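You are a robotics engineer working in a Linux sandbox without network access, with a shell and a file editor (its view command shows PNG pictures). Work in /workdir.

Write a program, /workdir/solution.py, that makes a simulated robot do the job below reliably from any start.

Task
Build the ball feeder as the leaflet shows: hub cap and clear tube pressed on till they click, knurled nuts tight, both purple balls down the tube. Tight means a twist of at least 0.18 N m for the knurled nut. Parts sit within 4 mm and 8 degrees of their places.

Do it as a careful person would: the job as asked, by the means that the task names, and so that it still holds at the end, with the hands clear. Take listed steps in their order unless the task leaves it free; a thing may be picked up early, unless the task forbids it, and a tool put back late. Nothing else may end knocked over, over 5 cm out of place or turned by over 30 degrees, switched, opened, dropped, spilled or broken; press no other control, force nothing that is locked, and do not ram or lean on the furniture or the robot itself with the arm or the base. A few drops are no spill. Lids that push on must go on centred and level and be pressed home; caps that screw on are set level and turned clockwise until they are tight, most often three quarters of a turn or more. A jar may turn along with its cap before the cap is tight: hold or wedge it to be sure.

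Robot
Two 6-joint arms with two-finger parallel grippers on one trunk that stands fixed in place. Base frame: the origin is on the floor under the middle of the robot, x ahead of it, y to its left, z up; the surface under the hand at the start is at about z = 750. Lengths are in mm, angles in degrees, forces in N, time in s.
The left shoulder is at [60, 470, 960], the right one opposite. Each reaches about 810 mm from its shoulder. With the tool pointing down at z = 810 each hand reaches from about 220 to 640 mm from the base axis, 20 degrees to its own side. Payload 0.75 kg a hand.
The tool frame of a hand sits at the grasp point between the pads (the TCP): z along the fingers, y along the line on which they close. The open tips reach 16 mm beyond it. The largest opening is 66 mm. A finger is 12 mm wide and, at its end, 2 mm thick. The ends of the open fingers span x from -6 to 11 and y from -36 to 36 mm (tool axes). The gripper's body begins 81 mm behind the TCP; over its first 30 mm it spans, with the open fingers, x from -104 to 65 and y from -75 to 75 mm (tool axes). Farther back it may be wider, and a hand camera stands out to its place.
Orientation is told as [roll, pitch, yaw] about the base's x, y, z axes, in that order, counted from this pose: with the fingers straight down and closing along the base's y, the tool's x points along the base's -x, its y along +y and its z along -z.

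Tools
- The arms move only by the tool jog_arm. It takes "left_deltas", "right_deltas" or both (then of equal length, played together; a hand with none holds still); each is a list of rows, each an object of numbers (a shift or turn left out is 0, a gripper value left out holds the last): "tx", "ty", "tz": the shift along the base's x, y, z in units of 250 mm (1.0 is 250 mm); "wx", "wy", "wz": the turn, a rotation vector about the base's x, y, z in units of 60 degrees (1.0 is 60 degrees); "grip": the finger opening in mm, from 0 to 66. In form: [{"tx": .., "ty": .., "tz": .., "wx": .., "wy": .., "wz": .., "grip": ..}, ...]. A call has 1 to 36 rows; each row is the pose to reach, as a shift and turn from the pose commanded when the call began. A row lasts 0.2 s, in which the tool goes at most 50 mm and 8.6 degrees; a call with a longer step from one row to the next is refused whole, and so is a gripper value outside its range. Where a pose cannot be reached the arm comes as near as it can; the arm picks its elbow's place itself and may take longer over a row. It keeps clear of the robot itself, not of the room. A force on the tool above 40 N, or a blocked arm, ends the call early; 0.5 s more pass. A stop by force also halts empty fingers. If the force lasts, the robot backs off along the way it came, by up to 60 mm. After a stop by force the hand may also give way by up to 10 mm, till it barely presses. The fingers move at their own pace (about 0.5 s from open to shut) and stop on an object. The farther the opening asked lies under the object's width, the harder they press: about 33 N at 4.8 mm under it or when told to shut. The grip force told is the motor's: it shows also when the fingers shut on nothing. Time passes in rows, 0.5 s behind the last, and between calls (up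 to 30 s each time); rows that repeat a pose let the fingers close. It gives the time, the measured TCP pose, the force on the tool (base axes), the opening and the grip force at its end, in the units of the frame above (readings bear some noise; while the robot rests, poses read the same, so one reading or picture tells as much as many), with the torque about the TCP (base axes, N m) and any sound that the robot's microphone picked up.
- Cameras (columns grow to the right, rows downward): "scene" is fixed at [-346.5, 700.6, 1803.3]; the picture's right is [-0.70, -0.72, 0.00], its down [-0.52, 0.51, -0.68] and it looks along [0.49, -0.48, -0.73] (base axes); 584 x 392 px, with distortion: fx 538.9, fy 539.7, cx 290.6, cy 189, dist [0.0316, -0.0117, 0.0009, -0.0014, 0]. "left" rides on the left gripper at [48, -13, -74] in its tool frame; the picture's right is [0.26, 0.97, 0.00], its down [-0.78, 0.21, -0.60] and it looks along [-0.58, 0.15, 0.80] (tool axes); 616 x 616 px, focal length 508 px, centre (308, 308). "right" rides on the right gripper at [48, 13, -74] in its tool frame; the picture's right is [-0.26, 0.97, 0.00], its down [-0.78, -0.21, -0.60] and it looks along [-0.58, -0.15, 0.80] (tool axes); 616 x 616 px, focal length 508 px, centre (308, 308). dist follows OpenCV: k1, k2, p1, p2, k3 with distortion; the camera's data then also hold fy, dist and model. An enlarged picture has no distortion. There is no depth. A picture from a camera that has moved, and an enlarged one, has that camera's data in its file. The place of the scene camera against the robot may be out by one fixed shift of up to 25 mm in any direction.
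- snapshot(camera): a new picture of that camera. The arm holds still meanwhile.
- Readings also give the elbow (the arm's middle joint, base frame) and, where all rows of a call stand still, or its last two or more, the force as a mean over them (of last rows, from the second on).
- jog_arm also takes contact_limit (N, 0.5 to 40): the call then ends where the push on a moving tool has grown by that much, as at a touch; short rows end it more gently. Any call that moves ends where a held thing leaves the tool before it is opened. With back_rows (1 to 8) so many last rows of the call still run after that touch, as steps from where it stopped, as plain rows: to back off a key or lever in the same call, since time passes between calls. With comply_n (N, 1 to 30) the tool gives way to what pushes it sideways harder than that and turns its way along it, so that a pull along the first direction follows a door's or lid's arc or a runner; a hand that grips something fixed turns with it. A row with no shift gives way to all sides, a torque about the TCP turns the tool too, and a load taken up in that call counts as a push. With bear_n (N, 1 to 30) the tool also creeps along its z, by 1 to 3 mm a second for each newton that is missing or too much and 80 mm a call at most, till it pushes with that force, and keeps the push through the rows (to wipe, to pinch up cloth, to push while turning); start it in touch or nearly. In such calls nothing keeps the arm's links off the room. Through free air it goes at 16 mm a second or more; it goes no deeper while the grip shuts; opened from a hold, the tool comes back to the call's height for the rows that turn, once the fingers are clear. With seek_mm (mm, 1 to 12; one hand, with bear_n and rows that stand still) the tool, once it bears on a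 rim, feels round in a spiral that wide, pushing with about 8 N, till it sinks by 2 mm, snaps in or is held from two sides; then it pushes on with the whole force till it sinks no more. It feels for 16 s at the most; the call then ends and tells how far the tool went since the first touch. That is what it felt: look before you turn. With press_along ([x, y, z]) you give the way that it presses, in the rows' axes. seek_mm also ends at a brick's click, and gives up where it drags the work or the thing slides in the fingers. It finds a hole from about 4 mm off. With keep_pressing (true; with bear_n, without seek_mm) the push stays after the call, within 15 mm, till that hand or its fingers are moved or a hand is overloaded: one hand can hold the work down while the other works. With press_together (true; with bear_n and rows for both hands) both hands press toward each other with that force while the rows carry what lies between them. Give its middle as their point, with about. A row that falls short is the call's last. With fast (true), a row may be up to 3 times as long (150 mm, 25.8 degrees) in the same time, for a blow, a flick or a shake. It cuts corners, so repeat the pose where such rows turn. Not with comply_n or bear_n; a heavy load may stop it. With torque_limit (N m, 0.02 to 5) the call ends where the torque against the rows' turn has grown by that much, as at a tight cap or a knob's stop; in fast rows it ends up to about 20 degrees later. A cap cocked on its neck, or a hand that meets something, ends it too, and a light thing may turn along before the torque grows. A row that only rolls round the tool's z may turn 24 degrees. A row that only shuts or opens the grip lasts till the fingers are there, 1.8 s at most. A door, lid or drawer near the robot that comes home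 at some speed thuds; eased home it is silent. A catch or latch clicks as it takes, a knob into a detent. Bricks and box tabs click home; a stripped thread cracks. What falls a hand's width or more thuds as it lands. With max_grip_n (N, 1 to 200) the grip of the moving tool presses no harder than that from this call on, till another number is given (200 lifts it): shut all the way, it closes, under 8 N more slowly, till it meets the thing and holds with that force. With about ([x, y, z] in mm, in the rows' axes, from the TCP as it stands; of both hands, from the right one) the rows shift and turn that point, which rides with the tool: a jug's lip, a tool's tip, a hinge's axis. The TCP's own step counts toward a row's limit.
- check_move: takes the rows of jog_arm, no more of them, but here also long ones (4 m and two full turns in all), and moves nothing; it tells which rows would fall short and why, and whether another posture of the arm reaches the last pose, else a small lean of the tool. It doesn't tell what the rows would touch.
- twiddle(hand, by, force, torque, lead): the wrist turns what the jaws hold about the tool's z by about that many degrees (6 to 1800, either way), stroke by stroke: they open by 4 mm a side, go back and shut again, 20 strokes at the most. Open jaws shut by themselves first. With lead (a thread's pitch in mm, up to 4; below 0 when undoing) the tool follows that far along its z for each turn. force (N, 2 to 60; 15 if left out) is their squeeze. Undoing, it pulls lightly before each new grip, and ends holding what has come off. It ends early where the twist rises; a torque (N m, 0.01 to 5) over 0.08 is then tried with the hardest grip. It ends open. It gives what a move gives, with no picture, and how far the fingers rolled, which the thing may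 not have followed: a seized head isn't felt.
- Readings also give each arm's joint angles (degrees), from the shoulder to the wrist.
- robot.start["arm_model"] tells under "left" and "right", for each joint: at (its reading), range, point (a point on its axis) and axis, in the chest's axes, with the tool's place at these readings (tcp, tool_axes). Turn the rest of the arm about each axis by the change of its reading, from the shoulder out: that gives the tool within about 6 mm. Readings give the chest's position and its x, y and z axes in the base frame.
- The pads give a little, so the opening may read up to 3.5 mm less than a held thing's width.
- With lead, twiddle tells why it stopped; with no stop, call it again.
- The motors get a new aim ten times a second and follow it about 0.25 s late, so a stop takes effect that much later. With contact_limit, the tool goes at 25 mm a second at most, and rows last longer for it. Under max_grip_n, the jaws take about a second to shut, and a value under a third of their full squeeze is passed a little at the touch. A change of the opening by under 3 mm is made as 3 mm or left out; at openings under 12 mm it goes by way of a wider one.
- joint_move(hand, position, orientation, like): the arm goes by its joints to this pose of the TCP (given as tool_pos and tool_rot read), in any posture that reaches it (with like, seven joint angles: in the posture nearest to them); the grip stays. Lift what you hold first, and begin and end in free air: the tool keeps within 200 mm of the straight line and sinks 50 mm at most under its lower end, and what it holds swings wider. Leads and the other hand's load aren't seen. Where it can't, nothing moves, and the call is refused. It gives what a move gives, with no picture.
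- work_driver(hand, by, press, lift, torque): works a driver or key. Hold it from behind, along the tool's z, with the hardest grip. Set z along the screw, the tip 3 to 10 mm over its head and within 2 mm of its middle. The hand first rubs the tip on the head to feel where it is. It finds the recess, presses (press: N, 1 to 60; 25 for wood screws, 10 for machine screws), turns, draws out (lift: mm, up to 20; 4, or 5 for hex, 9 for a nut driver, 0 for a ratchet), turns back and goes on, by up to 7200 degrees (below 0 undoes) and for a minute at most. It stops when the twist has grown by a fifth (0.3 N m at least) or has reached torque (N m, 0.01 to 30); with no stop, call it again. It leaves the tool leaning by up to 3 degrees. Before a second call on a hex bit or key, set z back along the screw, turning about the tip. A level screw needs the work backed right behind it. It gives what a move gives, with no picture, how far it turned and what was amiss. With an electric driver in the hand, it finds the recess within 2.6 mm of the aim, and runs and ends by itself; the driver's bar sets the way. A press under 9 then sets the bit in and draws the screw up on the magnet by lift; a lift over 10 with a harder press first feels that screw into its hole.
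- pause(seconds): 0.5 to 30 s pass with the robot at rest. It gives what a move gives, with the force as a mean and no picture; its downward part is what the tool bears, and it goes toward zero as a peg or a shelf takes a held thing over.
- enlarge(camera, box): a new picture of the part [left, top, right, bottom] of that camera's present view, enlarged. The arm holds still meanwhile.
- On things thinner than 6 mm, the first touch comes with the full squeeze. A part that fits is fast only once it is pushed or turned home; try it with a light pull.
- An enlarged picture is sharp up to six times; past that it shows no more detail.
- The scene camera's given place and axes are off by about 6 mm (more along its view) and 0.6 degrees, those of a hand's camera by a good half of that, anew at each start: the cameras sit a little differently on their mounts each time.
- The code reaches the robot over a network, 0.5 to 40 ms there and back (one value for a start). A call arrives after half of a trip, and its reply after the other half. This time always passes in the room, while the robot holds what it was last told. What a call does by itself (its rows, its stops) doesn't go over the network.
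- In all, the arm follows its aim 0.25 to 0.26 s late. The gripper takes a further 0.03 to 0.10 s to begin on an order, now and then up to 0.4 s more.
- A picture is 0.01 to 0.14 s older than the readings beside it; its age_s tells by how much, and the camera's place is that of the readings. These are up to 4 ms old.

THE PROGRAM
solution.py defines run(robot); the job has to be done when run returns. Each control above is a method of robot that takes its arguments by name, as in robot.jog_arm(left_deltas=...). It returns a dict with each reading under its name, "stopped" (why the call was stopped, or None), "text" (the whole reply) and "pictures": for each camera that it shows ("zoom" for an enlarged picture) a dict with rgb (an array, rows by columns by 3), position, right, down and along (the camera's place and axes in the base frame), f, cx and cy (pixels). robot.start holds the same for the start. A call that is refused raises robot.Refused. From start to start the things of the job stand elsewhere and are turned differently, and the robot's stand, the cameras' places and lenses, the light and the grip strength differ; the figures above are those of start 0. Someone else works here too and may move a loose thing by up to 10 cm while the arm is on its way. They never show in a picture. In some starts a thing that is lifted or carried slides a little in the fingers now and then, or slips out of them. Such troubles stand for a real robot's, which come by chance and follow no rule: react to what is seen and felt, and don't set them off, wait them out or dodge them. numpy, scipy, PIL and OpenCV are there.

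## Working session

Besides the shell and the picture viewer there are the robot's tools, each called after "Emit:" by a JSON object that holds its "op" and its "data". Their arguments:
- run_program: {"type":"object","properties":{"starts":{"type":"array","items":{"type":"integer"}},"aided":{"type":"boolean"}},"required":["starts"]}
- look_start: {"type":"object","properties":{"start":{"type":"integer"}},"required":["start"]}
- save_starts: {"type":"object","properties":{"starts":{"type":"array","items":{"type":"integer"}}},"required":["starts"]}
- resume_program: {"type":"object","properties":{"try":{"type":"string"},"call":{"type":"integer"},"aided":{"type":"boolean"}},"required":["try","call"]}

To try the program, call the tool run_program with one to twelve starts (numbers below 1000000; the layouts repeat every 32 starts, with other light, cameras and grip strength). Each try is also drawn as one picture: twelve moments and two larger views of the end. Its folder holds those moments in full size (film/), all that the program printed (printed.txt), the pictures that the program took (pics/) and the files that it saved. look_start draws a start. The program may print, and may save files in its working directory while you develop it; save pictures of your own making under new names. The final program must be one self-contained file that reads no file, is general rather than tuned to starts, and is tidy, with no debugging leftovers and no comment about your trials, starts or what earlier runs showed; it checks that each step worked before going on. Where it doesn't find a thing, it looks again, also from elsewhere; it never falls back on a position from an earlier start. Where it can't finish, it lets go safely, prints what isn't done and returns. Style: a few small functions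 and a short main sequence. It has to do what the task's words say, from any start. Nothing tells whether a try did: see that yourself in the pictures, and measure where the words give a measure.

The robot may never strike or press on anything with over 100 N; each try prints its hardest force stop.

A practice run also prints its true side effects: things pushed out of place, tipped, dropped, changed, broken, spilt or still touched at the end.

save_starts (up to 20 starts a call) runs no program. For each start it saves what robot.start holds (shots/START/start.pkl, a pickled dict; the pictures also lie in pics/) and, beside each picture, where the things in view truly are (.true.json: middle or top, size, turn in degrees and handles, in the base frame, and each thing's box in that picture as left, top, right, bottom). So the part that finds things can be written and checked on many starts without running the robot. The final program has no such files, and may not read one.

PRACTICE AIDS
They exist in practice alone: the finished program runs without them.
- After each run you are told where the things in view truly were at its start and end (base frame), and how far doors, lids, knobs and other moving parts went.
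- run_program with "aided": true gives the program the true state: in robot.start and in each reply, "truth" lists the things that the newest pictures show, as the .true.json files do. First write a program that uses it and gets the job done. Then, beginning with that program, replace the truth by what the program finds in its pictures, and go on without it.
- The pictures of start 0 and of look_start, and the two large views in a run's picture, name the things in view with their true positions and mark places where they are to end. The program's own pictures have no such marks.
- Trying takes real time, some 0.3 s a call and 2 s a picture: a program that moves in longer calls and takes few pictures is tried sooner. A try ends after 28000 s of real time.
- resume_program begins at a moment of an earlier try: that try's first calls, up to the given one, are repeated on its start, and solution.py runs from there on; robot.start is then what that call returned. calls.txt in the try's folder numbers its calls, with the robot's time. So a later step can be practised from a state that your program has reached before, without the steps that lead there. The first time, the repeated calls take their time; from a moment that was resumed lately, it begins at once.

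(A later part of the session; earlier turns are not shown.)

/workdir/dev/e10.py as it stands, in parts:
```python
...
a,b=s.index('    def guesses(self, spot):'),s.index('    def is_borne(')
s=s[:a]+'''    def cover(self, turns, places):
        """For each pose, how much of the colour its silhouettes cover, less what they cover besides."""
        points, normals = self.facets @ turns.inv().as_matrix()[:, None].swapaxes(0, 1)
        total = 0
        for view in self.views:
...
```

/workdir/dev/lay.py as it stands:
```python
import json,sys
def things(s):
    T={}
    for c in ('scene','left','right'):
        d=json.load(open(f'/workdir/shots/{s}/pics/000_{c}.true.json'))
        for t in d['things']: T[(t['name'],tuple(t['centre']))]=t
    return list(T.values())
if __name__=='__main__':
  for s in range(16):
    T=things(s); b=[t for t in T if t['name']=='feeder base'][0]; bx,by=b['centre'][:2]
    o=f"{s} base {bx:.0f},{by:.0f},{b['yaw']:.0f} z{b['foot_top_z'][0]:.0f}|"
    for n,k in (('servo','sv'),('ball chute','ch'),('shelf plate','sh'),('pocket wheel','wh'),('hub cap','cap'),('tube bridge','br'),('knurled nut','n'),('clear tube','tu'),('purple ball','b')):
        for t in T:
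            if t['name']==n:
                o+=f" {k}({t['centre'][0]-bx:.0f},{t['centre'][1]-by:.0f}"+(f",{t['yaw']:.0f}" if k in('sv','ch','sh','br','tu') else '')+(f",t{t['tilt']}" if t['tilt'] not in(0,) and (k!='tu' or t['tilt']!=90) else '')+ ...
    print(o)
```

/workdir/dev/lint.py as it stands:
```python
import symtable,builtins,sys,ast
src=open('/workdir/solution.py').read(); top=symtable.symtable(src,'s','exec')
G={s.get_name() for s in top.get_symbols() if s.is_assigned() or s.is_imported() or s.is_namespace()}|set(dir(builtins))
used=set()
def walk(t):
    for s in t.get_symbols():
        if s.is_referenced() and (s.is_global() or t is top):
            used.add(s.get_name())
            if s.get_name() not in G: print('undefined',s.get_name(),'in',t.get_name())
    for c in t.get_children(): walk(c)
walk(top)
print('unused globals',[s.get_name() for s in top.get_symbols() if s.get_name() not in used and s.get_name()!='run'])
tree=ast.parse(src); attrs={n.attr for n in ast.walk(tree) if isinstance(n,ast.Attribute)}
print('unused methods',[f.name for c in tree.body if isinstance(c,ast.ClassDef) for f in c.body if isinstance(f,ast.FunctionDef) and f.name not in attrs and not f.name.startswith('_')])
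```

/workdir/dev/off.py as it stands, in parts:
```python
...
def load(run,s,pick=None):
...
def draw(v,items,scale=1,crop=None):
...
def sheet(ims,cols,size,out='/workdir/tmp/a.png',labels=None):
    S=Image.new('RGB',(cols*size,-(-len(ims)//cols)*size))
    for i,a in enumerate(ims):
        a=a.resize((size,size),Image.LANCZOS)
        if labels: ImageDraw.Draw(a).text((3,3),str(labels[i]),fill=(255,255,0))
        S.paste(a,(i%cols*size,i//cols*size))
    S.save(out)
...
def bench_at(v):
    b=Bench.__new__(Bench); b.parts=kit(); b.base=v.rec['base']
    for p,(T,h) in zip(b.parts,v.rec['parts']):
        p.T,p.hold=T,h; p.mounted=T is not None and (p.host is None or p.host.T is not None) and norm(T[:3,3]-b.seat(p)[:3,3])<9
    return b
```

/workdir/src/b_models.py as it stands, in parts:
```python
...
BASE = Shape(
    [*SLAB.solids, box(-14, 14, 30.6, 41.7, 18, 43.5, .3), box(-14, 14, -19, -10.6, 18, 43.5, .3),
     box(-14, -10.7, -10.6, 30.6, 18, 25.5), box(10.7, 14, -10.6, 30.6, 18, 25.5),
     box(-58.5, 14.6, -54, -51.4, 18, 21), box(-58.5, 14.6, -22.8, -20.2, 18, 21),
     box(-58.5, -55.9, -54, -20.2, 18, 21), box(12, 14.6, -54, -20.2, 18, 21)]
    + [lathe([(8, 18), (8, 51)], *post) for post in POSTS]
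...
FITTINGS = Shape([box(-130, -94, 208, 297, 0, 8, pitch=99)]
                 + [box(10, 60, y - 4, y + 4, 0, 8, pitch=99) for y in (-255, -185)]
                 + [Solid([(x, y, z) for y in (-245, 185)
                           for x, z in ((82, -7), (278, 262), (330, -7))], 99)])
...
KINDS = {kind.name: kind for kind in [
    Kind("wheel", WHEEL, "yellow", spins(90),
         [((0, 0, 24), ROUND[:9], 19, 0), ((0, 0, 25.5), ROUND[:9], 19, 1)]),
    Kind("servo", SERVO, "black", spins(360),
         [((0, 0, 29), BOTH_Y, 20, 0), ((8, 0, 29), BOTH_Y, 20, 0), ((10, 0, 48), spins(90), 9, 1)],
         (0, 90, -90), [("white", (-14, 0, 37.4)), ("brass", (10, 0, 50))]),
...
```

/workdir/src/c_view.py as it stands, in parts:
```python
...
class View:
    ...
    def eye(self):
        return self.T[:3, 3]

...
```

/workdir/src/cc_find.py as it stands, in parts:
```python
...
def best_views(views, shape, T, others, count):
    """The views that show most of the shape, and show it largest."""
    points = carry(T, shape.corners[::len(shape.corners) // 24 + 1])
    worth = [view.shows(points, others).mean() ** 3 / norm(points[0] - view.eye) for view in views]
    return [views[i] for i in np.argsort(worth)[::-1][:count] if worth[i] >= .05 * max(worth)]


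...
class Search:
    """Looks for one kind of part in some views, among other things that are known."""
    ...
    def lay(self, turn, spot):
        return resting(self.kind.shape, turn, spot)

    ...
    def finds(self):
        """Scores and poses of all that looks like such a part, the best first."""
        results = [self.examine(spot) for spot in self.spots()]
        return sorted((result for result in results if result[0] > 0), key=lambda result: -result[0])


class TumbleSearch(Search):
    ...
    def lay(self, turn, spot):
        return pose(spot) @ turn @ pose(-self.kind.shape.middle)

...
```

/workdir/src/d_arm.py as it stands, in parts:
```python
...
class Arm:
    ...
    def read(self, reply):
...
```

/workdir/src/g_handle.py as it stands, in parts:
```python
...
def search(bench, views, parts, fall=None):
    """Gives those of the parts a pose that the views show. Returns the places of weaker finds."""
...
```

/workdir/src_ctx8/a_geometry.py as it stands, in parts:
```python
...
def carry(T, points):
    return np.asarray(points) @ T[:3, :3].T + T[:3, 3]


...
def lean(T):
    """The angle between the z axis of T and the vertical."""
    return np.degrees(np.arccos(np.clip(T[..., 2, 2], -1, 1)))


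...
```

```bash
cd /workdir; cat src/i_nut.py src/j_main.py; cat dev/build.py; ls dev
```

```text
# ---------------------------------------------------------------- tightening the nuts

KNURL = np.array([0, 0, 10.5])
NUT_GAP = 46
NUT_DOWN = 86  # a nut that stands higher than this is not on the bridge yet
NUT_CAUGHT = 88.5  # a nut that stands higher than this after three turns has not caught the thread
THREAD = 9 * 360  # half as much again as a nut has to be turned


def round_nut(part, yaws, tilt):
    """Tool poses with the pads at the middle of the nut's knurl."""
    return np.array([pose(carry(part.T, KNURL)) @ hand_pose(yaw, tilt) @ pose(-PAD) for yaw in yaws])


def stroke_plan(bench, part):
    """The arm, the tilt and the yaws, in clockwise order, of the best stroke round the nut."""
    yaws, options = np.arange(360, -360, -10), []
    for arm in bench.arms:
        for tilt in range(0, 56, 5):
            tools = round_nut(part, yaws, tilt)
            angles = arm.joints(tools)
            strain = np.maximum(arm.strain(angles), arm.strain(arm.joints(above(tools, 12))))
            good = strain < 1
            lowest = above(tools[good], NUT_DOWN - 3 - part.T[2, 3])
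            good[good] = [finger_room(bench, part, part.T, T, NUT_GAP) > 1 for T in lowest]
            strain[~good | (np.abs(np.diff(angles, axis=0, prepend=angles[:1])).max(1) > 25)] = np.inf
            for count in range(6, 19, 2):
                costs = np.lib.stride_tricks.sliding_window_view(strain, count).max(1)
                first = costs.argmin()
                options.append((costs[first] + tilt / 40 + 8 / count, arm, tilt, yaws[first:first + count]))
    cost, *way = min(options, key=lambda option: option[0])
    say("stroke %.2f" % cost, way[0].side, "tilt", way[1], "yaws", way[2][0], way[2][-1], "sweep", way[2][0] - way[2][-1], way[0].joints(round_nut(part, way[2][[0, -1]], way[1])).round().ravel())
    if not np.isfinite(cost):
        raise Trouble("no hand can turn the nut")
    return way


def follow_nut(bench, part, shift):
    """Notes that the nut has shifted so, and the base with it."""
    bench.move_base(pose(shift * (1, 1, 0)) @ bench.base)
    part.T = above(part.T, shift[2])


def watch_nut(bench, arm, part):
    """Measures where the nut is."""
    score, T = refine([bench.look(arm)], part.kind, part.T, (), (2, 2, 1, .2, .2, .2))
    say("   nut %.2f" % score, T[:3, 3], "pad off", carry(inv(arm.tool()) @ T, KNURL) - PAD)
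    if score < FOUND:
        raise Trouble("the nut is out of sight")
    follow_nut(bench, part, T[:3, 3] - part.T[:3, 3])


def turn(arm, middle, drift, sweep, rate, **options):
    """Turns the hand clockwise about the upright through its point. True if it was resisted.

    To keep the base in place it bears down, aslant against the drift so far, and before a quick
    turn waits for that push.
    """
    tool = arm.tool()
    axis = pose(carry(tool, middle))
    turns = np.r_[np.zeros(5 * (rate > 4)), np.linspace(0, sweep, int(sweep / rate) + 2)]
    poses = forward(arm.joints(np.array([axis @ spin(-a) @ inv(axis) @ tool for a in turns])))
    swings = (poses[1:] - poses[0])[:, :3].reshape(-1, 4)
    pivot = middle - np.linalg.lstsq(swings[:, :3], swings @ np.r_[middle, 1], rcond=.1)[0]
    slant = pose((*np.clip(-drift / 5, -1.5, 1.5), -5))
    down = unit(offset(forward(arm.joints(slant @ tool)), poses[0])[:3])
    try:
        arm.send(offset(poses[1:], poses[0]) * (0, 0, 0, 1, 1, 1), bear_n=8, press_along=down.tolist(),
                 about=(poses[0, :3, :3] @ pivot).tolist(), **options)
    except Resisted:
        return True
    finally:
        arm.aimed, arm.slack = arm.angles, np.zeros(6)
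        say("   by %.1f" % offset(tool, arm.tool())[5], "pivot", pivot - middle)
    return offset(tool, arm.tool())[5] < sweep - 12


def stroke(bench, arm, part, tilt, yaws, rate, **options):
    """Grips the nut, turns it through the yaws, lets go and swings back. True if it resisted."""
    watch_nut(bench, arm, part)
    start = round_nut(part, yaws[:1], tilt)[0]
    arm.straight(start, pace=5)
    line_up(arm, start, [PAD], 1.8, 2)
    middle = carry(inv(arm.tool()) @ part.T, KNURL) * (1, 0, 1)
    arm.grip(0)
    say("   gripped", arm.gap, arm.reply[arm.side + "_grasp_force"], arm.force, arm.torque, "moved", carry(arm.tool(), middle) - carry(part.T, KNURL))
    if arm.gap < 21:
        raise Trouble("the grip missed the nut")
    resisted = turn(arm, middle, (part.T - part.seat)[:2, 3], yaws[0] - yaws[-1], rate, **options)
    bench.allow_slide()
    say("   turned", "RESISTED" * bool(resisted), options, carry(arm.tool(), middle) - carry(part.T, KNURL), arm.force, arm.torque, "about nut %.2f" % (arm.torque + np.cross(arm.tool()[:3, 3] - carry(arm.tool(), middle), arm.force) / 1000)[2])
    arm.push(carry(arm.tool(), middle), (0, 0, max(arm.force[2], 0)))
    arm.grip(NUT_GAP)
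    say("   opened", arm.gap, carry(arm.tool(), middle) - carry(part.T, KNURL), arm.force)
    tools = round_nut(part, yaws, tilt)
    reached = max(2, norm(arm.joints(tools) - arm.angles, axis=1).argmin())
    back = [above(T, min(4.5 * k, 9)) for k, T in enumerate(tools[reached::-1])]
    arm.follow(between(arm.joints(np.array(back))), fast=True)
    return resisted


def pull_up(bench, arm, part, tilt, yaws):
    """Two slow, short strokes and a trial. True if the nut then bears the twist that is asked for."""
    for _ in range(2):
        stroke(bench, arm, part, tilt, yaws[:4], 2, torque_limit=.4)
    return stroke(bench, arm, part, tilt, yaws[:4], 1.5, torque_limit=.19)


def tighten(bench, part):
    """Runs the nut down till it is on the bridge and resists, or the pads have long been slipping."""
    say("=====", "tighten")
    arm, tilt, yaws = stroke_plan(bench, part)
    bench.travel(arm, arm.joints(round_nut(part, yaws, tilt)[0] @ pose((0, 0, -35))), NUT_GAP)
    watch_nut(bench, arm, part)
    arm.straight(above(round_nut(part, yaws, tilt)[0], 9))
    heights = [part.T[2, 3]]
    for turned in range(0, THREAD, yaws[0] - yaws[-1]):
        height = np.median(heights[-3:])
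        if turned > 3 * 360 and height > NUT_CAUGHT:
            break
        down = height < NUT_DOWN
        resisted = stroke(bench, arm, part, tilt, yaws, 8, comply_n=2, torque_limit=.15 if down else .3)
        heights.append(part.T[2, 3])
        if down and resisted and pull_up(bench, arm, part, tilt, yaws):
            break
    arm.straight(above(arm.tool(), 40))
    review(bench, part)
    if part.T[2, 3] > NUT_DOWN:
        part.placed = part.mounted = part.T[2, 3] < NUT_CAUGHT
        raise Trouble("the nut does not run down")


# ---------------------------------------------------------------- the job

TRIES = 7


def note_fall(bench, part, T):
    """Notes where to look for a part that has slipped out at the pose T: it may have dropped into its seat."""
    part.fall = np.r_[carry(T, part.kind.shape.middle)[:2], 20]
    if norm((T - bench.seat(part))[:2, 3]) < 4:
        part.T, part.placed = bench.seat(part), part.name not in CLICKING


def free_hand(bench, arm):
    """Lets the hand press on nothing and raises it, opened unless it still holds its part."""
    arm.read(bench.robot.pause(seconds=1))
    part, tool = arm.held, arm.tool()
    if arm.lost_hold():
        say("   LOST", part.name, arm.gap, arm.tool()[:3, 3])
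        note_fall(bench, part, tool @ part.hold)
        arm.held = None
    arm.relax()
    if bench.clearance(carry(tool, bench.load(arm))) < 20:
        if arm.held:
            arm.straight(above(tool, part.entry + 25), pace=7)
        else:
            arm.grip(max(arm.gap, min(arm.gap + 10, NUT_GAP)))
            arm.straight(tool @ pose((0, 0, -15)), above(tool @ pose((0, 0, -45)), 25))


def recover(bench, thorough):
    """Frees the hands after trouble, and finds out how the work stands."""
    for arm in bench.arms:
        free_hand(bench, arm)
    bench.allow_slide()
    bench.find_base()
    if thorough:
        views = [view for arm in bench.arms for view in bench.sweep(arm)]
        for part in bench.loose():
            if not bench.perched(part):
                part.T = None
        survey(bench, views)
    for arm in bench.arms:
        if arm.held:
            set_aside(bench, arm)


def explore(bench):
    """Calibrates both arms and finds the base and the parts."""
    views = [view for arm in bench.arms for view in bench.calibrate(arm)]
    bench.move_base(bench.follow_base(views)[0])
    survey(bench, views)


def install(bench, part):
    """Does one step of the leaflet, and tries again after trouble. True once it is done."""
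    for attempt in range(TRIES):
        try:
            if attempt:
                recover(bench, thorough=attempt % 3 == 0)
            if not part.placed:
                mount(bench, part)
            (review_balls if part.name == "ball" else review)(bench, part)
            if part.name == "nut":
                tighten(bench, part)
            return True
        except (Trouble, ValueError) as trouble:
            say("TROUBLE", _tb.format_exc() if isinstance(trouble, ValueError) else trouble)
            print("%s: %s" % (part.name, trouble))
    return False


def clear_hands(bench):
    """Puts down what a hand still holds, and takes both arms away from the work."""
    for _ in range(3):
        try:
            for arm in bench.arms:
                free_hand(bench, arm)
                if arm.held:
                    set_aside(bench, arm)
            for arm in bench.arms:
                bench.park(arm)
            return
        except (Trouble, ValueError) as trouble:
            print("While clearing the hands:", trouble)


def run(robot):
    bench = Bench(robot)
    say("bench", bench)
    to_do = list(bench.parts)
    try:
        explore(bench)
    except Trouble as trouble:
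        print(trouble)
    else:
        while to_do and install(bench, to_do[0]):
            to_do.pop(0)
    clear_hands(bench)
    print("Not done: " + ", ".join(part.name for part in to_do) if to_do else "The ball feeder is built.")
import sys,glob
# usage: build.py final | build.py [extra files...]
src=''.join(open(f).read() for f in sorted(glob.glob('/workdir/src/*.py')))
if sys.argv[1:]!=['final']:
    src+=''.join(open(f).read() for f in sys.argv[1:] if not f.startswith('+'))+open('/workdir/dev/hook.py').read()+''.join(open(f[1:]).read() for f in sys.argv[1:] if f.startswith('+'))
compile(src,'solution.py','exec'); open('/workdir/solution.py','w').write(src); print(len(src.split('\n')),'lines')
build.py
bund.py
dims.py
e10.py
e11.py
e12.py
e13.py
e7.py
e8.py
e9.py
ed.py
eng.py
fing.py
fing2.py
grid.py
hook.py
id.py
id2.py
j1.py
j2.py
j3.py
k1.py
kfit.py
kin.py
lay.py
lib0.py
lint.py
mkres.py
mont.py
off.py
over.py
p19.py
p19b.py
state.py
sum5.py
t1.py
t10.py
t11.py
t12.py
t13.py
t14.py
t15.py
t16.py
t17.py
t18.py
t19.py
t2.py
t20.py
t21.py
t22.py
t23.py
t24.py
t25.py
t26.py
t27.py
t28.py
t3.py
t4.py
t5.py
t6.py
t7.py
t8.py
t9.py
tr.py
tri.py
x1.py
x2.py
x_body.py
x_drift.py
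x_exp1.py
x_exp2.py
x_nut.py
x_probe.py
```

```bash
cd /workdir; export OMP_NUM_THREADS=1; cat dev/hook.py; cat dev/t21.py; cat dev/t5.py; python3 dev/build.py; python3 dev/lint.py
```

```text
# ================= development hook (not part of the final program)
import pickle as _pk, time as _tm, traceback as _tb, os as _os
np.set_printoptions(precision=2, suppress=True, linewidth=220)
_LOG = open('log.txt', 'w'); _REC = dict(views=[], calls=[], notes=[]); _N = [0, 0.]
_B = [None]; _TRUTH = {}
def say(*a):
    if str(a[0]) == 'bench': _B[0] = a[1]; return
    print('%4d %6.1f' % tuple(_N), *a, file=_LOG, flush=True)
    if str(a[0]) == '=====': _REC.setdefault('states', []).append((_N[0], _state()))
_KEPT = [None]
def _keep(x): _KEPT[0] = x; return ''
def _state():
    b = _B[0]
    return _pk.dumps(dict(base=b.base, more={k: v for k, v in b.__dict__.items() if k not in ('robot', 'parts', 'arms', 'base', 'busy')}, busy=b.arms.index(b.busy), parts=[{k: v for k, v in p.__dict__.items() if k not in ('kind', 'host', 'seat', 'entry')} for p in b.parts], arms=[{**{k: v for k, v in a.__dict__.items() if k not in ('robot', 'reply', 'held')}, 'held': b.parts.index(a.held) if a.held else None} for a in b.arms]))
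class _Spy:
    def __init__(s, r): s._r = r; s.start = r.start; s.Refused = r.Refused
    def __getattr__(s, name):
        def call(**kw):
            _N[0] += 1
            t = _tm.time(); r = getattr(s._r, name)(**kw); _REC['notes'].append((_N[0], name, _tm.time() - t, r.get('time_s', _N[1]) - _N[1])); _N[1] = r.get('time_s', _N[1])
            _REC['calls'].append((_N[0], name, kw, {k: v for k, v in r.items() if k != 'pictures'}))
            extra = [l for l in r['text'].split('\n') if 'out of reach' in l or not l.startswith(('left', 'right', 'chest', 'time_s', 'taken', 'truth'))]
            if extra or r['stopped']: say('   ', name, {k: v for k, v in kw.items() if 'deltas' not in k}, '|', ' | '.join(extra))
            return r
        return call
_place = Arm.place
def _place2(arm, view):
    _place(arm, view)
    if not hasattr(view, 'rec'): view.rec = dict(n=_N[0], side=arm.side, f=view.f, centre=view.centre, given=view.given, angles=view.angles, gap=arm.gap); _REC['views'].append(view.rec)
    if _B[0]: view.rec.update(base=_B[0].base, parts=[(p.T, p.hold) for p in _B[0].parts], held=arm.held and _B[0].parts.index(arm.held))
    view.rec.update(T=view.T, fingers=[T for s, T in view.fingers], tone=view.mat_tone, tool=arm.tool(view.angles))
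Arm.place = _place2
_run = run
def run(robot):
    t0 = _tm.process_time()
    try: _run(_Spy(robot))
    except Exception: say(_tb.format_exc()); print(_tb.format_exc()[-500:])
    finally:
        say('cpu', _tm.process_time() - t0); _pk.dump(_REC, open('rec.pkl', 'wb'))
exec(open('/workdir/dev/off.py').read())
def say(*a): pass
run,s=int(sys.argv[1]),int(sys.argv[2]); L=[l.split() for l in open(rundir(run,s)+'/log.txt',errors='replace')]
K=kit(); jobs=[]; name=None; seen=set()
for i,l in enumerate(L):
    if len(l)>3 and l[2]=='=====': name=l[3]
    if len(l)>3 and l[2] in('plan','review') and (name,l[2]) not in seen and name!='tighten': seen.add((name,l[2])); jobs.append((int(l[0]),name,l[2]))
rec,_=load(run,s,lambda k,r:False); N=[r['n'] for r in rec['views']]; out=[]
for n,name,what in jobs:
    i=max(k for k,x in enumerate(N) if x<=n)
    if i+1>=len(N): continue
    _,V=load(run,s,lambda k,r:k in(i-1,i,i+1)); b=bench_at(V[2]); V=V[:2]
    tgt=carry(V[1].rec['tool'],(0,0,150)) if what=='plan' else None
    c=[p for p in b.parts if p.name==name and p.T is not None and (what=='plan' or p.mounted)]
    if not c: continue
    p=min(c,key=lambda p:norm(V[1].project(p.middle)-308)); t=time.time()
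    F=TumbleSearch(V,p.kind,b.things([p]),p.middle*(1,1,0)+(20,-15,0)).finds()
    def err(T): return '%.1f/%.0f'%(norm(carry(T,p.kind.shape.middle)-p.middle),0 if name=='ball' else min(norm(offset(T@S,p.T)[3:]) for S in p.kind.symmetry))
    out.append('%s%s:%s'%(name,'*' if what=='review' else '',' '.join('%.2f(%s)'%(sc,err(T)) for sc,T in F[:2])))
print(s,' | '.join(out))
exec(open('/workdir/dev/off.py').read())
import lay
NAMES={'servo':'servo','chute':'ball chute','shelf':'shelf plate','wheel':'pocket wheel','cap':'hub cap','bridge':'tube bridge','nut':'knurled nut','tube':'clear tube','ball':'purple ball'}
for s in map(int,sys.argv[1:]):
    rec,V=load(10,s,lambda k,r:k<16); TT=lay.things(s); b=[t for t in TT if t['name']=='feeder base'][0]['centre']
    others=[(BASE,np.eye(4)),(FITTINGS,np.eye(4))]; ims=[]; print('start',s)
    for kind in KINDS.values():
        t0=time.time(); F=Search(V,kind,others).finds(); n=2 if kind.name in('nut','ball') else 1; o='  %-6s %.1fs '%(kind.name,time.time()-t0)
        for q,T in F[:n]:
            if T is None: continue
            m=carry(T,kind.shape.middle); tr=[(norm(np.array(t['centre'])-(b[0],b[1],757)-m),t) for t in TT if t['name']==NAMES[kind.name]]; d,t=min(tr,key=lambda x:x[0])
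            yaw=np.degrees(np.arctan2(T[1,0],T[0,0]))
            o+=' %.2f %s lean %.0f/%.0f'%(q,(m-np.array(t['centre'])+(b[0],b[1],757)).round(1),lean(T),t['tilt'])+(' dyaw %.1f'%((yaw-t['yaw']+90)%360-90) if not kind.round else '')
            others.append((kind.shape,T)); ims.append(draw(best_views(V,kind.shape,T,[],1)[0],[(kind.shape,T)],2,(m,25+kind.shape.radius*2)))
        print(o,"|",[round(float(q),2) for q,T in F[n:n+3]])
    pickle.dump(ims,open('tmp/ims%d.pkl'%s,'wb'))
2027 lines
unused globals ['FINGER_ROOT', 'BOTH_X', '_os', '_TRUTH', '_keep', 'a', 'b']
unused methods []
```

```bash
cd /workdir; export OMP_NUM_THREADS=1; cat dev/off.py; grep -n "LOST\|TROUBLE\|search" runs/023_start6/log.txt | sed -n 10,30p | cut -c1-200; grep -n "LOST\|TROUBLE" runs/023_start11/log.txt | cut -c1-200; cat dev/over.py
```

```text
# offline helpers: load src and recorded views
import glob,pickle,sys,json,time,os,re
sys.path.insert(0,'/workdir/dev')
exec(''.join(open(f).read() for f in sorted(glob.glob('/workdir/src/*.py'))))
from PIL import Image,ImageDraw
np.set_printoptions(precision=2,suppress=True,linewidth=220)
def say(*a): print(*a)
def rundir(run,s): return '/workdir/runs/%03d_start%d'%(run,s)
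def load(run,s,pick=None):
    d=rundir(run,s); rec=pickle.load(open(d+'/rec.pkl','rb'))
    fs=[f for f in sorted(glob.glob(d+'/pics/*.png'),key=lambda f:int(os.path.basename(f).split('_')[0])) if not os.path.basename(f).startswith('000_')]
    out=[]; i=-1
    for k,r in enumerate(rec['views']):
        i+=1
        while norm(np.array(json.load(open(fs[i][:-3]+'json'))['position'])-r['given'][:3,3])>.2: i+=1
        f=fs[i]
        if pick and not pick(k,r): continue
        g=r['given']; v=View(dict(rgb=np.array(Image.open(f).convert('RGB')),f=r['f'],cx=r['centre'][0]+.5,cy=r['centre'][1]+.5,position=g[:3,3],right=g[:3,0],down=g[:3,1],along=g[:3,2]),r['tone'])
        v.T=r['T']; v.fingers=[(FINGERS[k],T) for k,T in zip((-1,1),r['fingers'])]; v.rec=r; v.file=f; v.angles=r['angles']; out.append(v)
    if run==10:
        g,X=pickle.load(open('/workdir/tmp/bund.pkl','rb')); S=(0,1,2,4,6,7,9,10,11,12,14,15)
        for v in out:
            side=v.rec['side']; x=X[S.index(s)*2+(side=='right')]; tool=pose(x[12:15],x[15:])@forward(v.angles+x[:6]); v.T=tool@pose(x[6:9],x[9:12])@rec[side][2]; v.tool=tool
            v.fingers=[(FINGERS[k],inv(v.T)@tool@pose((0,k*v.rec['gap']/2,0))) for k in(-1,1)]
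    return rec,out
def draw(v,items,scale=1,crop=None):
    im=Image.fromarray(v.rgb).resize(tuple(int(x*scale) for x in v.size),Image.BICUBIC); d=ImageDraw.Draw(im)
    for it in items:
        sh,T=it[:2]; col=it[2] if len(it)>2 else (255,0,255)
        uv=v.outline(sh,T)[1]
        for x,y in (uv+.5)*scale: d.point((x,y),fill=col); d.point((x+1,y),fill=col)
    if crop is not None:
        c=(v.project(np.array(crop[0],float))+.5)*scale; h=crop[1]*scale; im=im.crop((c[0]-h,c[1]-h,c[0]+h,c[1]+h))
    return im
def sheet(ims,cols,size,out='/workdir/tmp/a.png',labels=None):
    S=Image.new('RGB',(cols*size,-(-len(ims)//cols)*size))
    for i,a in enumerate(ims):
        a=a.resize((size,size),Image.LANCZOS)
        if labels: ImageDraw.Draw(a).text((3,3),str(labels[i]),fill=(255,255,0))
        S.paste(a,(i%cols*size,i//cols*size))
    S.save(out)
def plots(panels,cols,w=620,h=130,out='/workdir/tmp/a.png'):
    S=Image.new('RGB',(cols*w,-(-len(panels)//cols)*h),'white'); d=ImageDraw.Draw(S)
    for i,(name,series) in enumerate(panels):
        x0,y0=i%cols*w,i//cols*h; lo=min(np.min(s) for s in series); hi=max(np.max(s) for s in series)+1e-9
        d.rectangle((x0,y0,x0+w-1,y0+h-1),outline='grey'); d.text((x0+3,y0+2),'%s %.2f..%.2f'%(name,lo,hi),fill='black')
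        for s,col in zip(series,('blue','red','green','orange')):
            P=[(x0+10+k*(w-20)/max(len(s)-1,1),y0+h-6-(v-lo)/(hi-lo)*(h-20)) for k,v in enumerate(s)]; d.line(P,fill=col)
            if col=='red':
                for x,y in P: d.ellipse((x-1,y-1,x+1,y+1),fill=col)
    S.save(out)
def rd(r,side):
    T=pose(np.array(r[side+'_tool_pos'])-(60,470 if side=='left' else -470,960)); T[:3,:3]=Rotation.from_euler('xyz',r[side+'_tool_rot'],degrees=True).as_matrix(); return T@FINGERS_DOWN
def scene(v):
    r=v.rec; K=kit(); it=[(BASE,r['base'],(255,0,255))] if 'base' in r else []
    for k,(T,h) in enumerate(r.get('parts',[])):
        if r['held'] is not None and r['held']==k and T is None and h is not None: it.append((K[k].kind.shape,r['tool']@h,(255,0,0)))
        elif T is not None: it.append((K[k].kind.shape,T,(0,255,255)))
    return it
def show(run,s,ns,cols=3,size=616,box=None,over=True):
    rec,V=load(run,s,lambda k,r:r['n'] in ns); ims=[draw(v,scene(v) if over else [],1 if box is None else 2) for v in V]
    if box: ims=[im.crop([2*x for x in box]) for im in ims]
    sheet(ims,cols,size,labels=[v.rec['n'] for v in V])
def bench_at(v):
    b=Bench.__new__(Bench); b.parts=kit(); b.base=v.rec['base']
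    for p,(T,h) in zip(b.parts,v.rec['parts']):
        p.T,p.hold=T,h; p.mounted=T is not None and (p.host is None or p.host.T is not None) and norm(T[:3,3]-b.seat(p)[:3,3])<9
    return b
24:  39   80.6 search servo 0.81 [-107.9  322.3   -0.1] 0 |
40:  59  117.1 search servo 0.74 [-93.3  41.8  -0.1] 0 |
74:  92  180.5 search chute 0.89 [-116.9   85.1    0. ] 0 |
105: 121  232.7 search shelf 0.91 [  34.9 -220.     8.8] 0 | 0.12 [  47.9 -163.2   -5.1] 0 |
114: 130  250.1 TROUBLE the right arm: stopped in row 4 (right hand): the held thing left the tool; the commanded pose is now the measured one
115: 133  254.3    LOST shelf 0.0 [  55.55 -246.21  172.52]
123: 144  269.4 search shelf 0.38 [  58.  -232.3    1.5] 109 | 0.37 [  59.7 -229.6   -3.6] 109 |
127: 150  284.8 search shelf 0.33 [  72.4 -232.3   -2.5] 0 |
138: 172  319.8 search shelf
149: 194  350.3 search shelf
160: 216  380.8 search shelf
161: 216  380.8 TROUBLE the shelf was not found
169: 230  399.3 search shelf 0.41 [  55.9 -241.1   -7.4] 70 | 0.32 [  60.1 -226.7   -3.4] 110 |
180: 252  435.2 search shelf 0.27 [  77.  -204.1    0.9] 0 |
184: 258  443.2 search shelf 0.16 [  52.  -238.9   23.7] 111 |
195: 280  478.7 search shelf
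206: 302  509.1 search shelf
207: 302  509.1 TROUBLE the shelf was not found
221: 332  550.7 search wheel 0.93 [ -1.  223.1   0.8] 0 | 0.08 [ -99.  -391.9   -9.4] 0 |
222: 332  550.7 search shelf
223: 332  550.7 search bridge 0.87 [ -38.1 -219.8    1.1] 0 |
103: 115  218.5 TROUBLE the chute does not sit in its place
235: 246  466.1 TROUBLE the cap is not where it was
321: 335  619.3 TROUBLE the right arm: stopped in row 6 (right hand): the held thing left the tool; the commanded pose is now the measured one
322: 338  623.5    LOST nut 0.0 [ -18.66 -215.35  142.49]
368: 391  709.1 TROUBLE the nut does not sit in its place
403: 433  772.5 TROUBLE the nut does not sit in its place
455: 498  871.1 TROUBLE the nut does not sit in its place
505: 545  949.0 TROUBLE the nut does not sit in its place
555: 593 1037.5 TROUBLE the nut does not sit in its place
614: 658 1141.3 TROUBLE the nut does not sit in its place
import sys,re,glob
run=int(sys.argv[1]); S=sys.argv[2:] or sorted((d.split('start')[1] for d in glob.glob('/workdir/runs/%03d_start*'%run)),key=int)
for s in S:
    L=open('/workdir/runs/%03d_start%s/log.txt'%(run,s),errors='replace').read().split('\n'); out=[]; cur=None; print('--- start',s, [l for l in L if 'cpu' in l][-1:])
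    for l in L:
        m=re.match(r'\s*(\d+)\s+([\d.]+) (.*)',l)
        if not m: continue
        n,t,x=m.groups(); x=x.strip()
        if x.startswith('====='): cur=['%s@%s'%(x[6:],n)]; out.append(cur)
        if cur is None: continue
        if x.startswith('plan'): cur.append('/'.join('%s%s,%s'%(a[0].upper(),b,c) for a,b,c in re.findall(r"'(left|right)', \d+, 'tilts', \[(\d+), (\d+)\]",x)))
        elif x.startswith('stroke'): cur.append(' '.join(x.split()[2:5]+x.split()[8:10]))
        elif x.startswith('RIM'): cur.append('r')
        elif x.startswith('SLID'): cur.append('SLID')
        elif x.startswith('LOST'): cur.append('LOST')
        elif x.startswith('left'): cur.append('in'+x.split()[1])
        elif x.startswith('review'): cur.append('rv%s/%s'%(x.split()[1][1:],x.split()[3][1:]))
        elif x.startswith('balls'): cur.append(x)
        elif x.startswith('push'): cur.append('p')
        elif x.startswith('turned'): cur.append('R' if 'RESISTED' in x else '.')
        elif x.startswith('again'): cur.append('a')
        elif x.startswith('TROUBLE') and x[8:48] not in ' '.join(cur): cur.append('!!'+x[8:48])
    print(' | '.join(re.sub(r'(?<=[ .rpRa][.rpRa]) (?=[.rpRa]( |$))','',' '.join(c)) for c in out))
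```

```bash
cd /workdir; export OMP_NUM_THREADS=1; cat > dev/t29.py <<'E'
exec(open('/workdir/dev/off.py').read())
def go(run,s,lo,hi,name,fall):
    rec,V=load(run,s,lambda k,r:lo<=r['n']<=hi); b=bench_at(V[-1]); b.parts[0].T=b.parts[0].T
    p=[q for q in b.parts if q.name==name][0]; p.T=None; t=time.time()
    search(b,V,[p],np.array(fall,float)); print(len(V),'views %.1fs'%(time.time()-t), None if p.T is None else (p.middle,lean(p.T)))
    return [draw(v,[(p.kind.shape,p.T)] if p.T is not None else [],1,(fall if p.T is None else p.middle,60+p.kind.shape.radius*2)) for v in V[:3]]
ims=go(23,6,139,144,'shelf',(55,-230,20))+go(23,6,145,150,'shelf',(55,-230,20))
sheet(ims,3,330)
E
python3 dev/t29.py; sed -n 320,368p runs/023_start11/log.txt | grep -v look | cut -c1-170 | head -30
```

```text
search shelf 0.29 [  71.3 -203.2   -0.4] 0 | 0.13 [  67.3 -239.6   17.6] 0 |
3 views 5.3s None
search shelf 0.50 [  67.1 -241.8    2.3] 26 | 0.37 [  71.2 -238.7    3.8] 0 |
3 views 6.6s (array([  68.23, -241.8 ,    4.55]), np.float64(26.293971636600762))
 335  619.3     jog_arm {} | stopped in row 6 (right hand): the held thing left the tool; the commanded pose is now the measured one
 335  619.3 TROUBLE the right arm: stopped in row 6 (right hand): the held thing left the tool; the commanded pose is now the measured one
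 338  623.5    LOST nut 0.0 [ -18.66 -215.35  142.49]
 343  629.6    base [-0.22  0.   -0.03] at [0.23 0.19 0.04] met 0.82
 343  629.6 ===== nut
 349  637.0 search nut 0.80 [ -27.1 -251.1   -4.7] 0 |
 355  645.8 search nut 0.81 [ -27.2 -251.2   -4.8] 0 |
 355  645.8 plan nut cost 6.7 [('right', 1, 'tilts', [25, 25], array([32., 62., 90.]))]
 357  651.0    track 0.74 [ 0.27 -0.16 -0.14  0.26  0.22 -0.18]
 359  652.7    track 0.78 [ 0.08 -0.08 -0.27  0.46  0.45 -0.14]
 361  655.8    line_up 1.53 [-0.99 -1.16  0.12] [-0.2  -0.17  0.53]
 362  658.3    line_up 2.87 [0.92 2.71 1.73] [ 0.14 -0.14 -0.13]
 363  661.3    line_up 5.23 [-4.11 -3.23 -6.93] [-0.7   0.74 -0.18]
 365  664.7    closed 24.6 33.3 moved [ 0.13  0.45 -0.28 -0.06  0.01  0.09]
 368  671.3    hold 0.71 [ 0.61 -0.21 -0.31  0.02 -0.26 -0.01] gap 24.4
 368  671.3    other 0.72
 370  673.0    hold 0.70 [ 0.59 -0.2  -0.31  0.02 -0.21 -0.01] gap 24.4
 370  673.0    other 0.72
 371  674.7    line_up 1.78 [-0.7   1.63 -0.39] [0.24 0.05 0.33]
 372  677.6    line_up 2.26 [ 0.35 -2.23 -2.57] [-0.49  0.38  0.14]
 373  680.5    line_up 3.52 [3.28 1.28 3.69] [ 0.23 -0.43 -0.36]
 374  683.3    line_up 0.53 [-0.51 -0.13 -3.22] [ 0.03  0.35 -0.09]
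 375  686.2    line_up 2.15 [ 0.17 -2.14  0.75] [-0.19 -0.16  0.07]
 376  689.9    lower [ 0.4  -0.83  7.02] led 0.0 [1.3 2.1 0.8]
 377  691.5    lower [ 0.83 -0.91 -0.38] led 1.6 [0.3 0.3 1.2]
 377  691.5    lower [ 0.83 -0.91  4.62] led 1.6 [0.3 0.3 1.2]
 378  692.8    lower [0.77 0.29 0.15] led 3.8 [0.4 0.9 0.7]
 378  692.8    left 0.1 [0.4 0.9 0.7]
 385  702.4    base [-0.21  0.06  0.01] at [0.02 0.25 0.04] met 0.77
 385  702.4    review 0.83 met 0.44 [  1.01   0.71 -11.9   -0.79  -0.51  -0.07] [ 0.03 -0.08 -0.23  0.    0.   -0.05]
```

View /workdir/tmp/a.png

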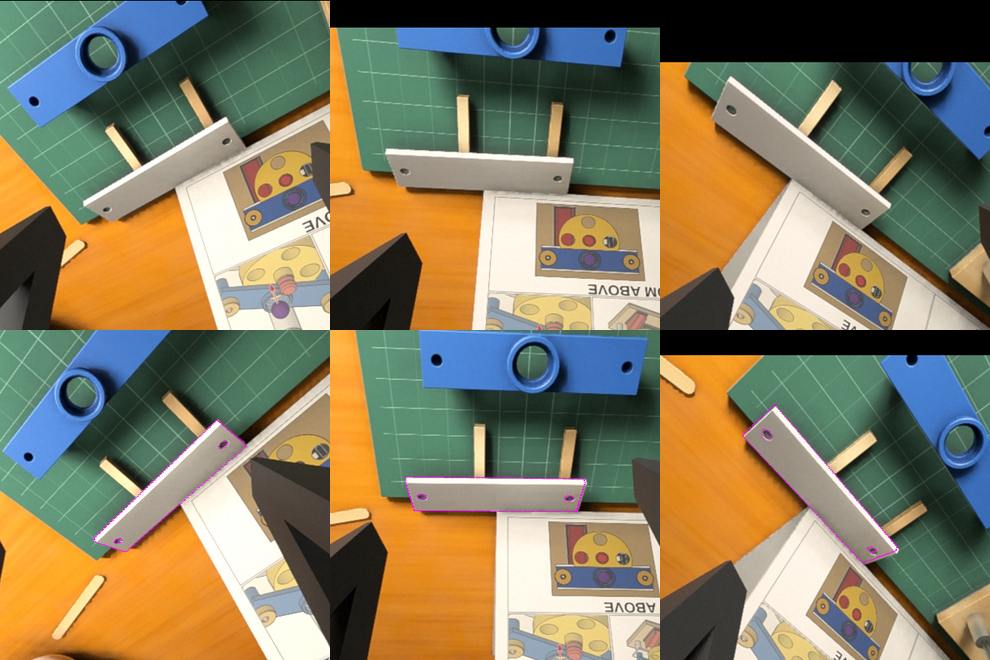

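```bash
cd /workdir; export OMP_NUM_THREADS=1; cat > dev/t30.py <<'E'
exec(open('/workdir/dev/off.py').read())
import lay
ims=[]
for s in (12,10):
    rec,V=load(10,s,lambda k,r:k<16); TT=lay.things(s); b=[t for t in TT if t['name']=='feeder base'][0]['centre']
    print([ (np.array(t['centre'])-(b[0],b[1],757),t['tilt']) for t in TT if t['name']=='knurled nut'])
    others=[(BASE,np.eye(4)),(FITTINGS,np.eye(4))]; kind=KINDS['nut']
    F=Search(V,kind,others).finds()
    for q,T in F[:3]:
        m=carry(T,kind.shape.middle); print(s,'%.2f'%q,m,lean(T)); vs=best_views(V,kind.shape,T,[],2)
        ims+=[draw(v,[(kind.shape,T)],3,(m,45)) for v in vs]
sheet(ims[:12],6,200)
E
python3 dev/t30.py
```

```text
[(array([-168., -111.,    7.]), 0), (array([-169.,  -29.,    7.]), 0)]
12 0.82 [-168.06 -112.38    0.52] 0.03064089283310894
12 0.75 [-168.84  -28.81    6.55] 0.07116796508860532
[(array([-169., -272.,    7.]), 0), (array([ -77., -332.,    7.]), 0)]
10 0.79 [-168.8  -272.1     7.79] 0.0020765093259834362
10 0.17 [  85.84 -302.36    3.49] 0.010125362145501195
```

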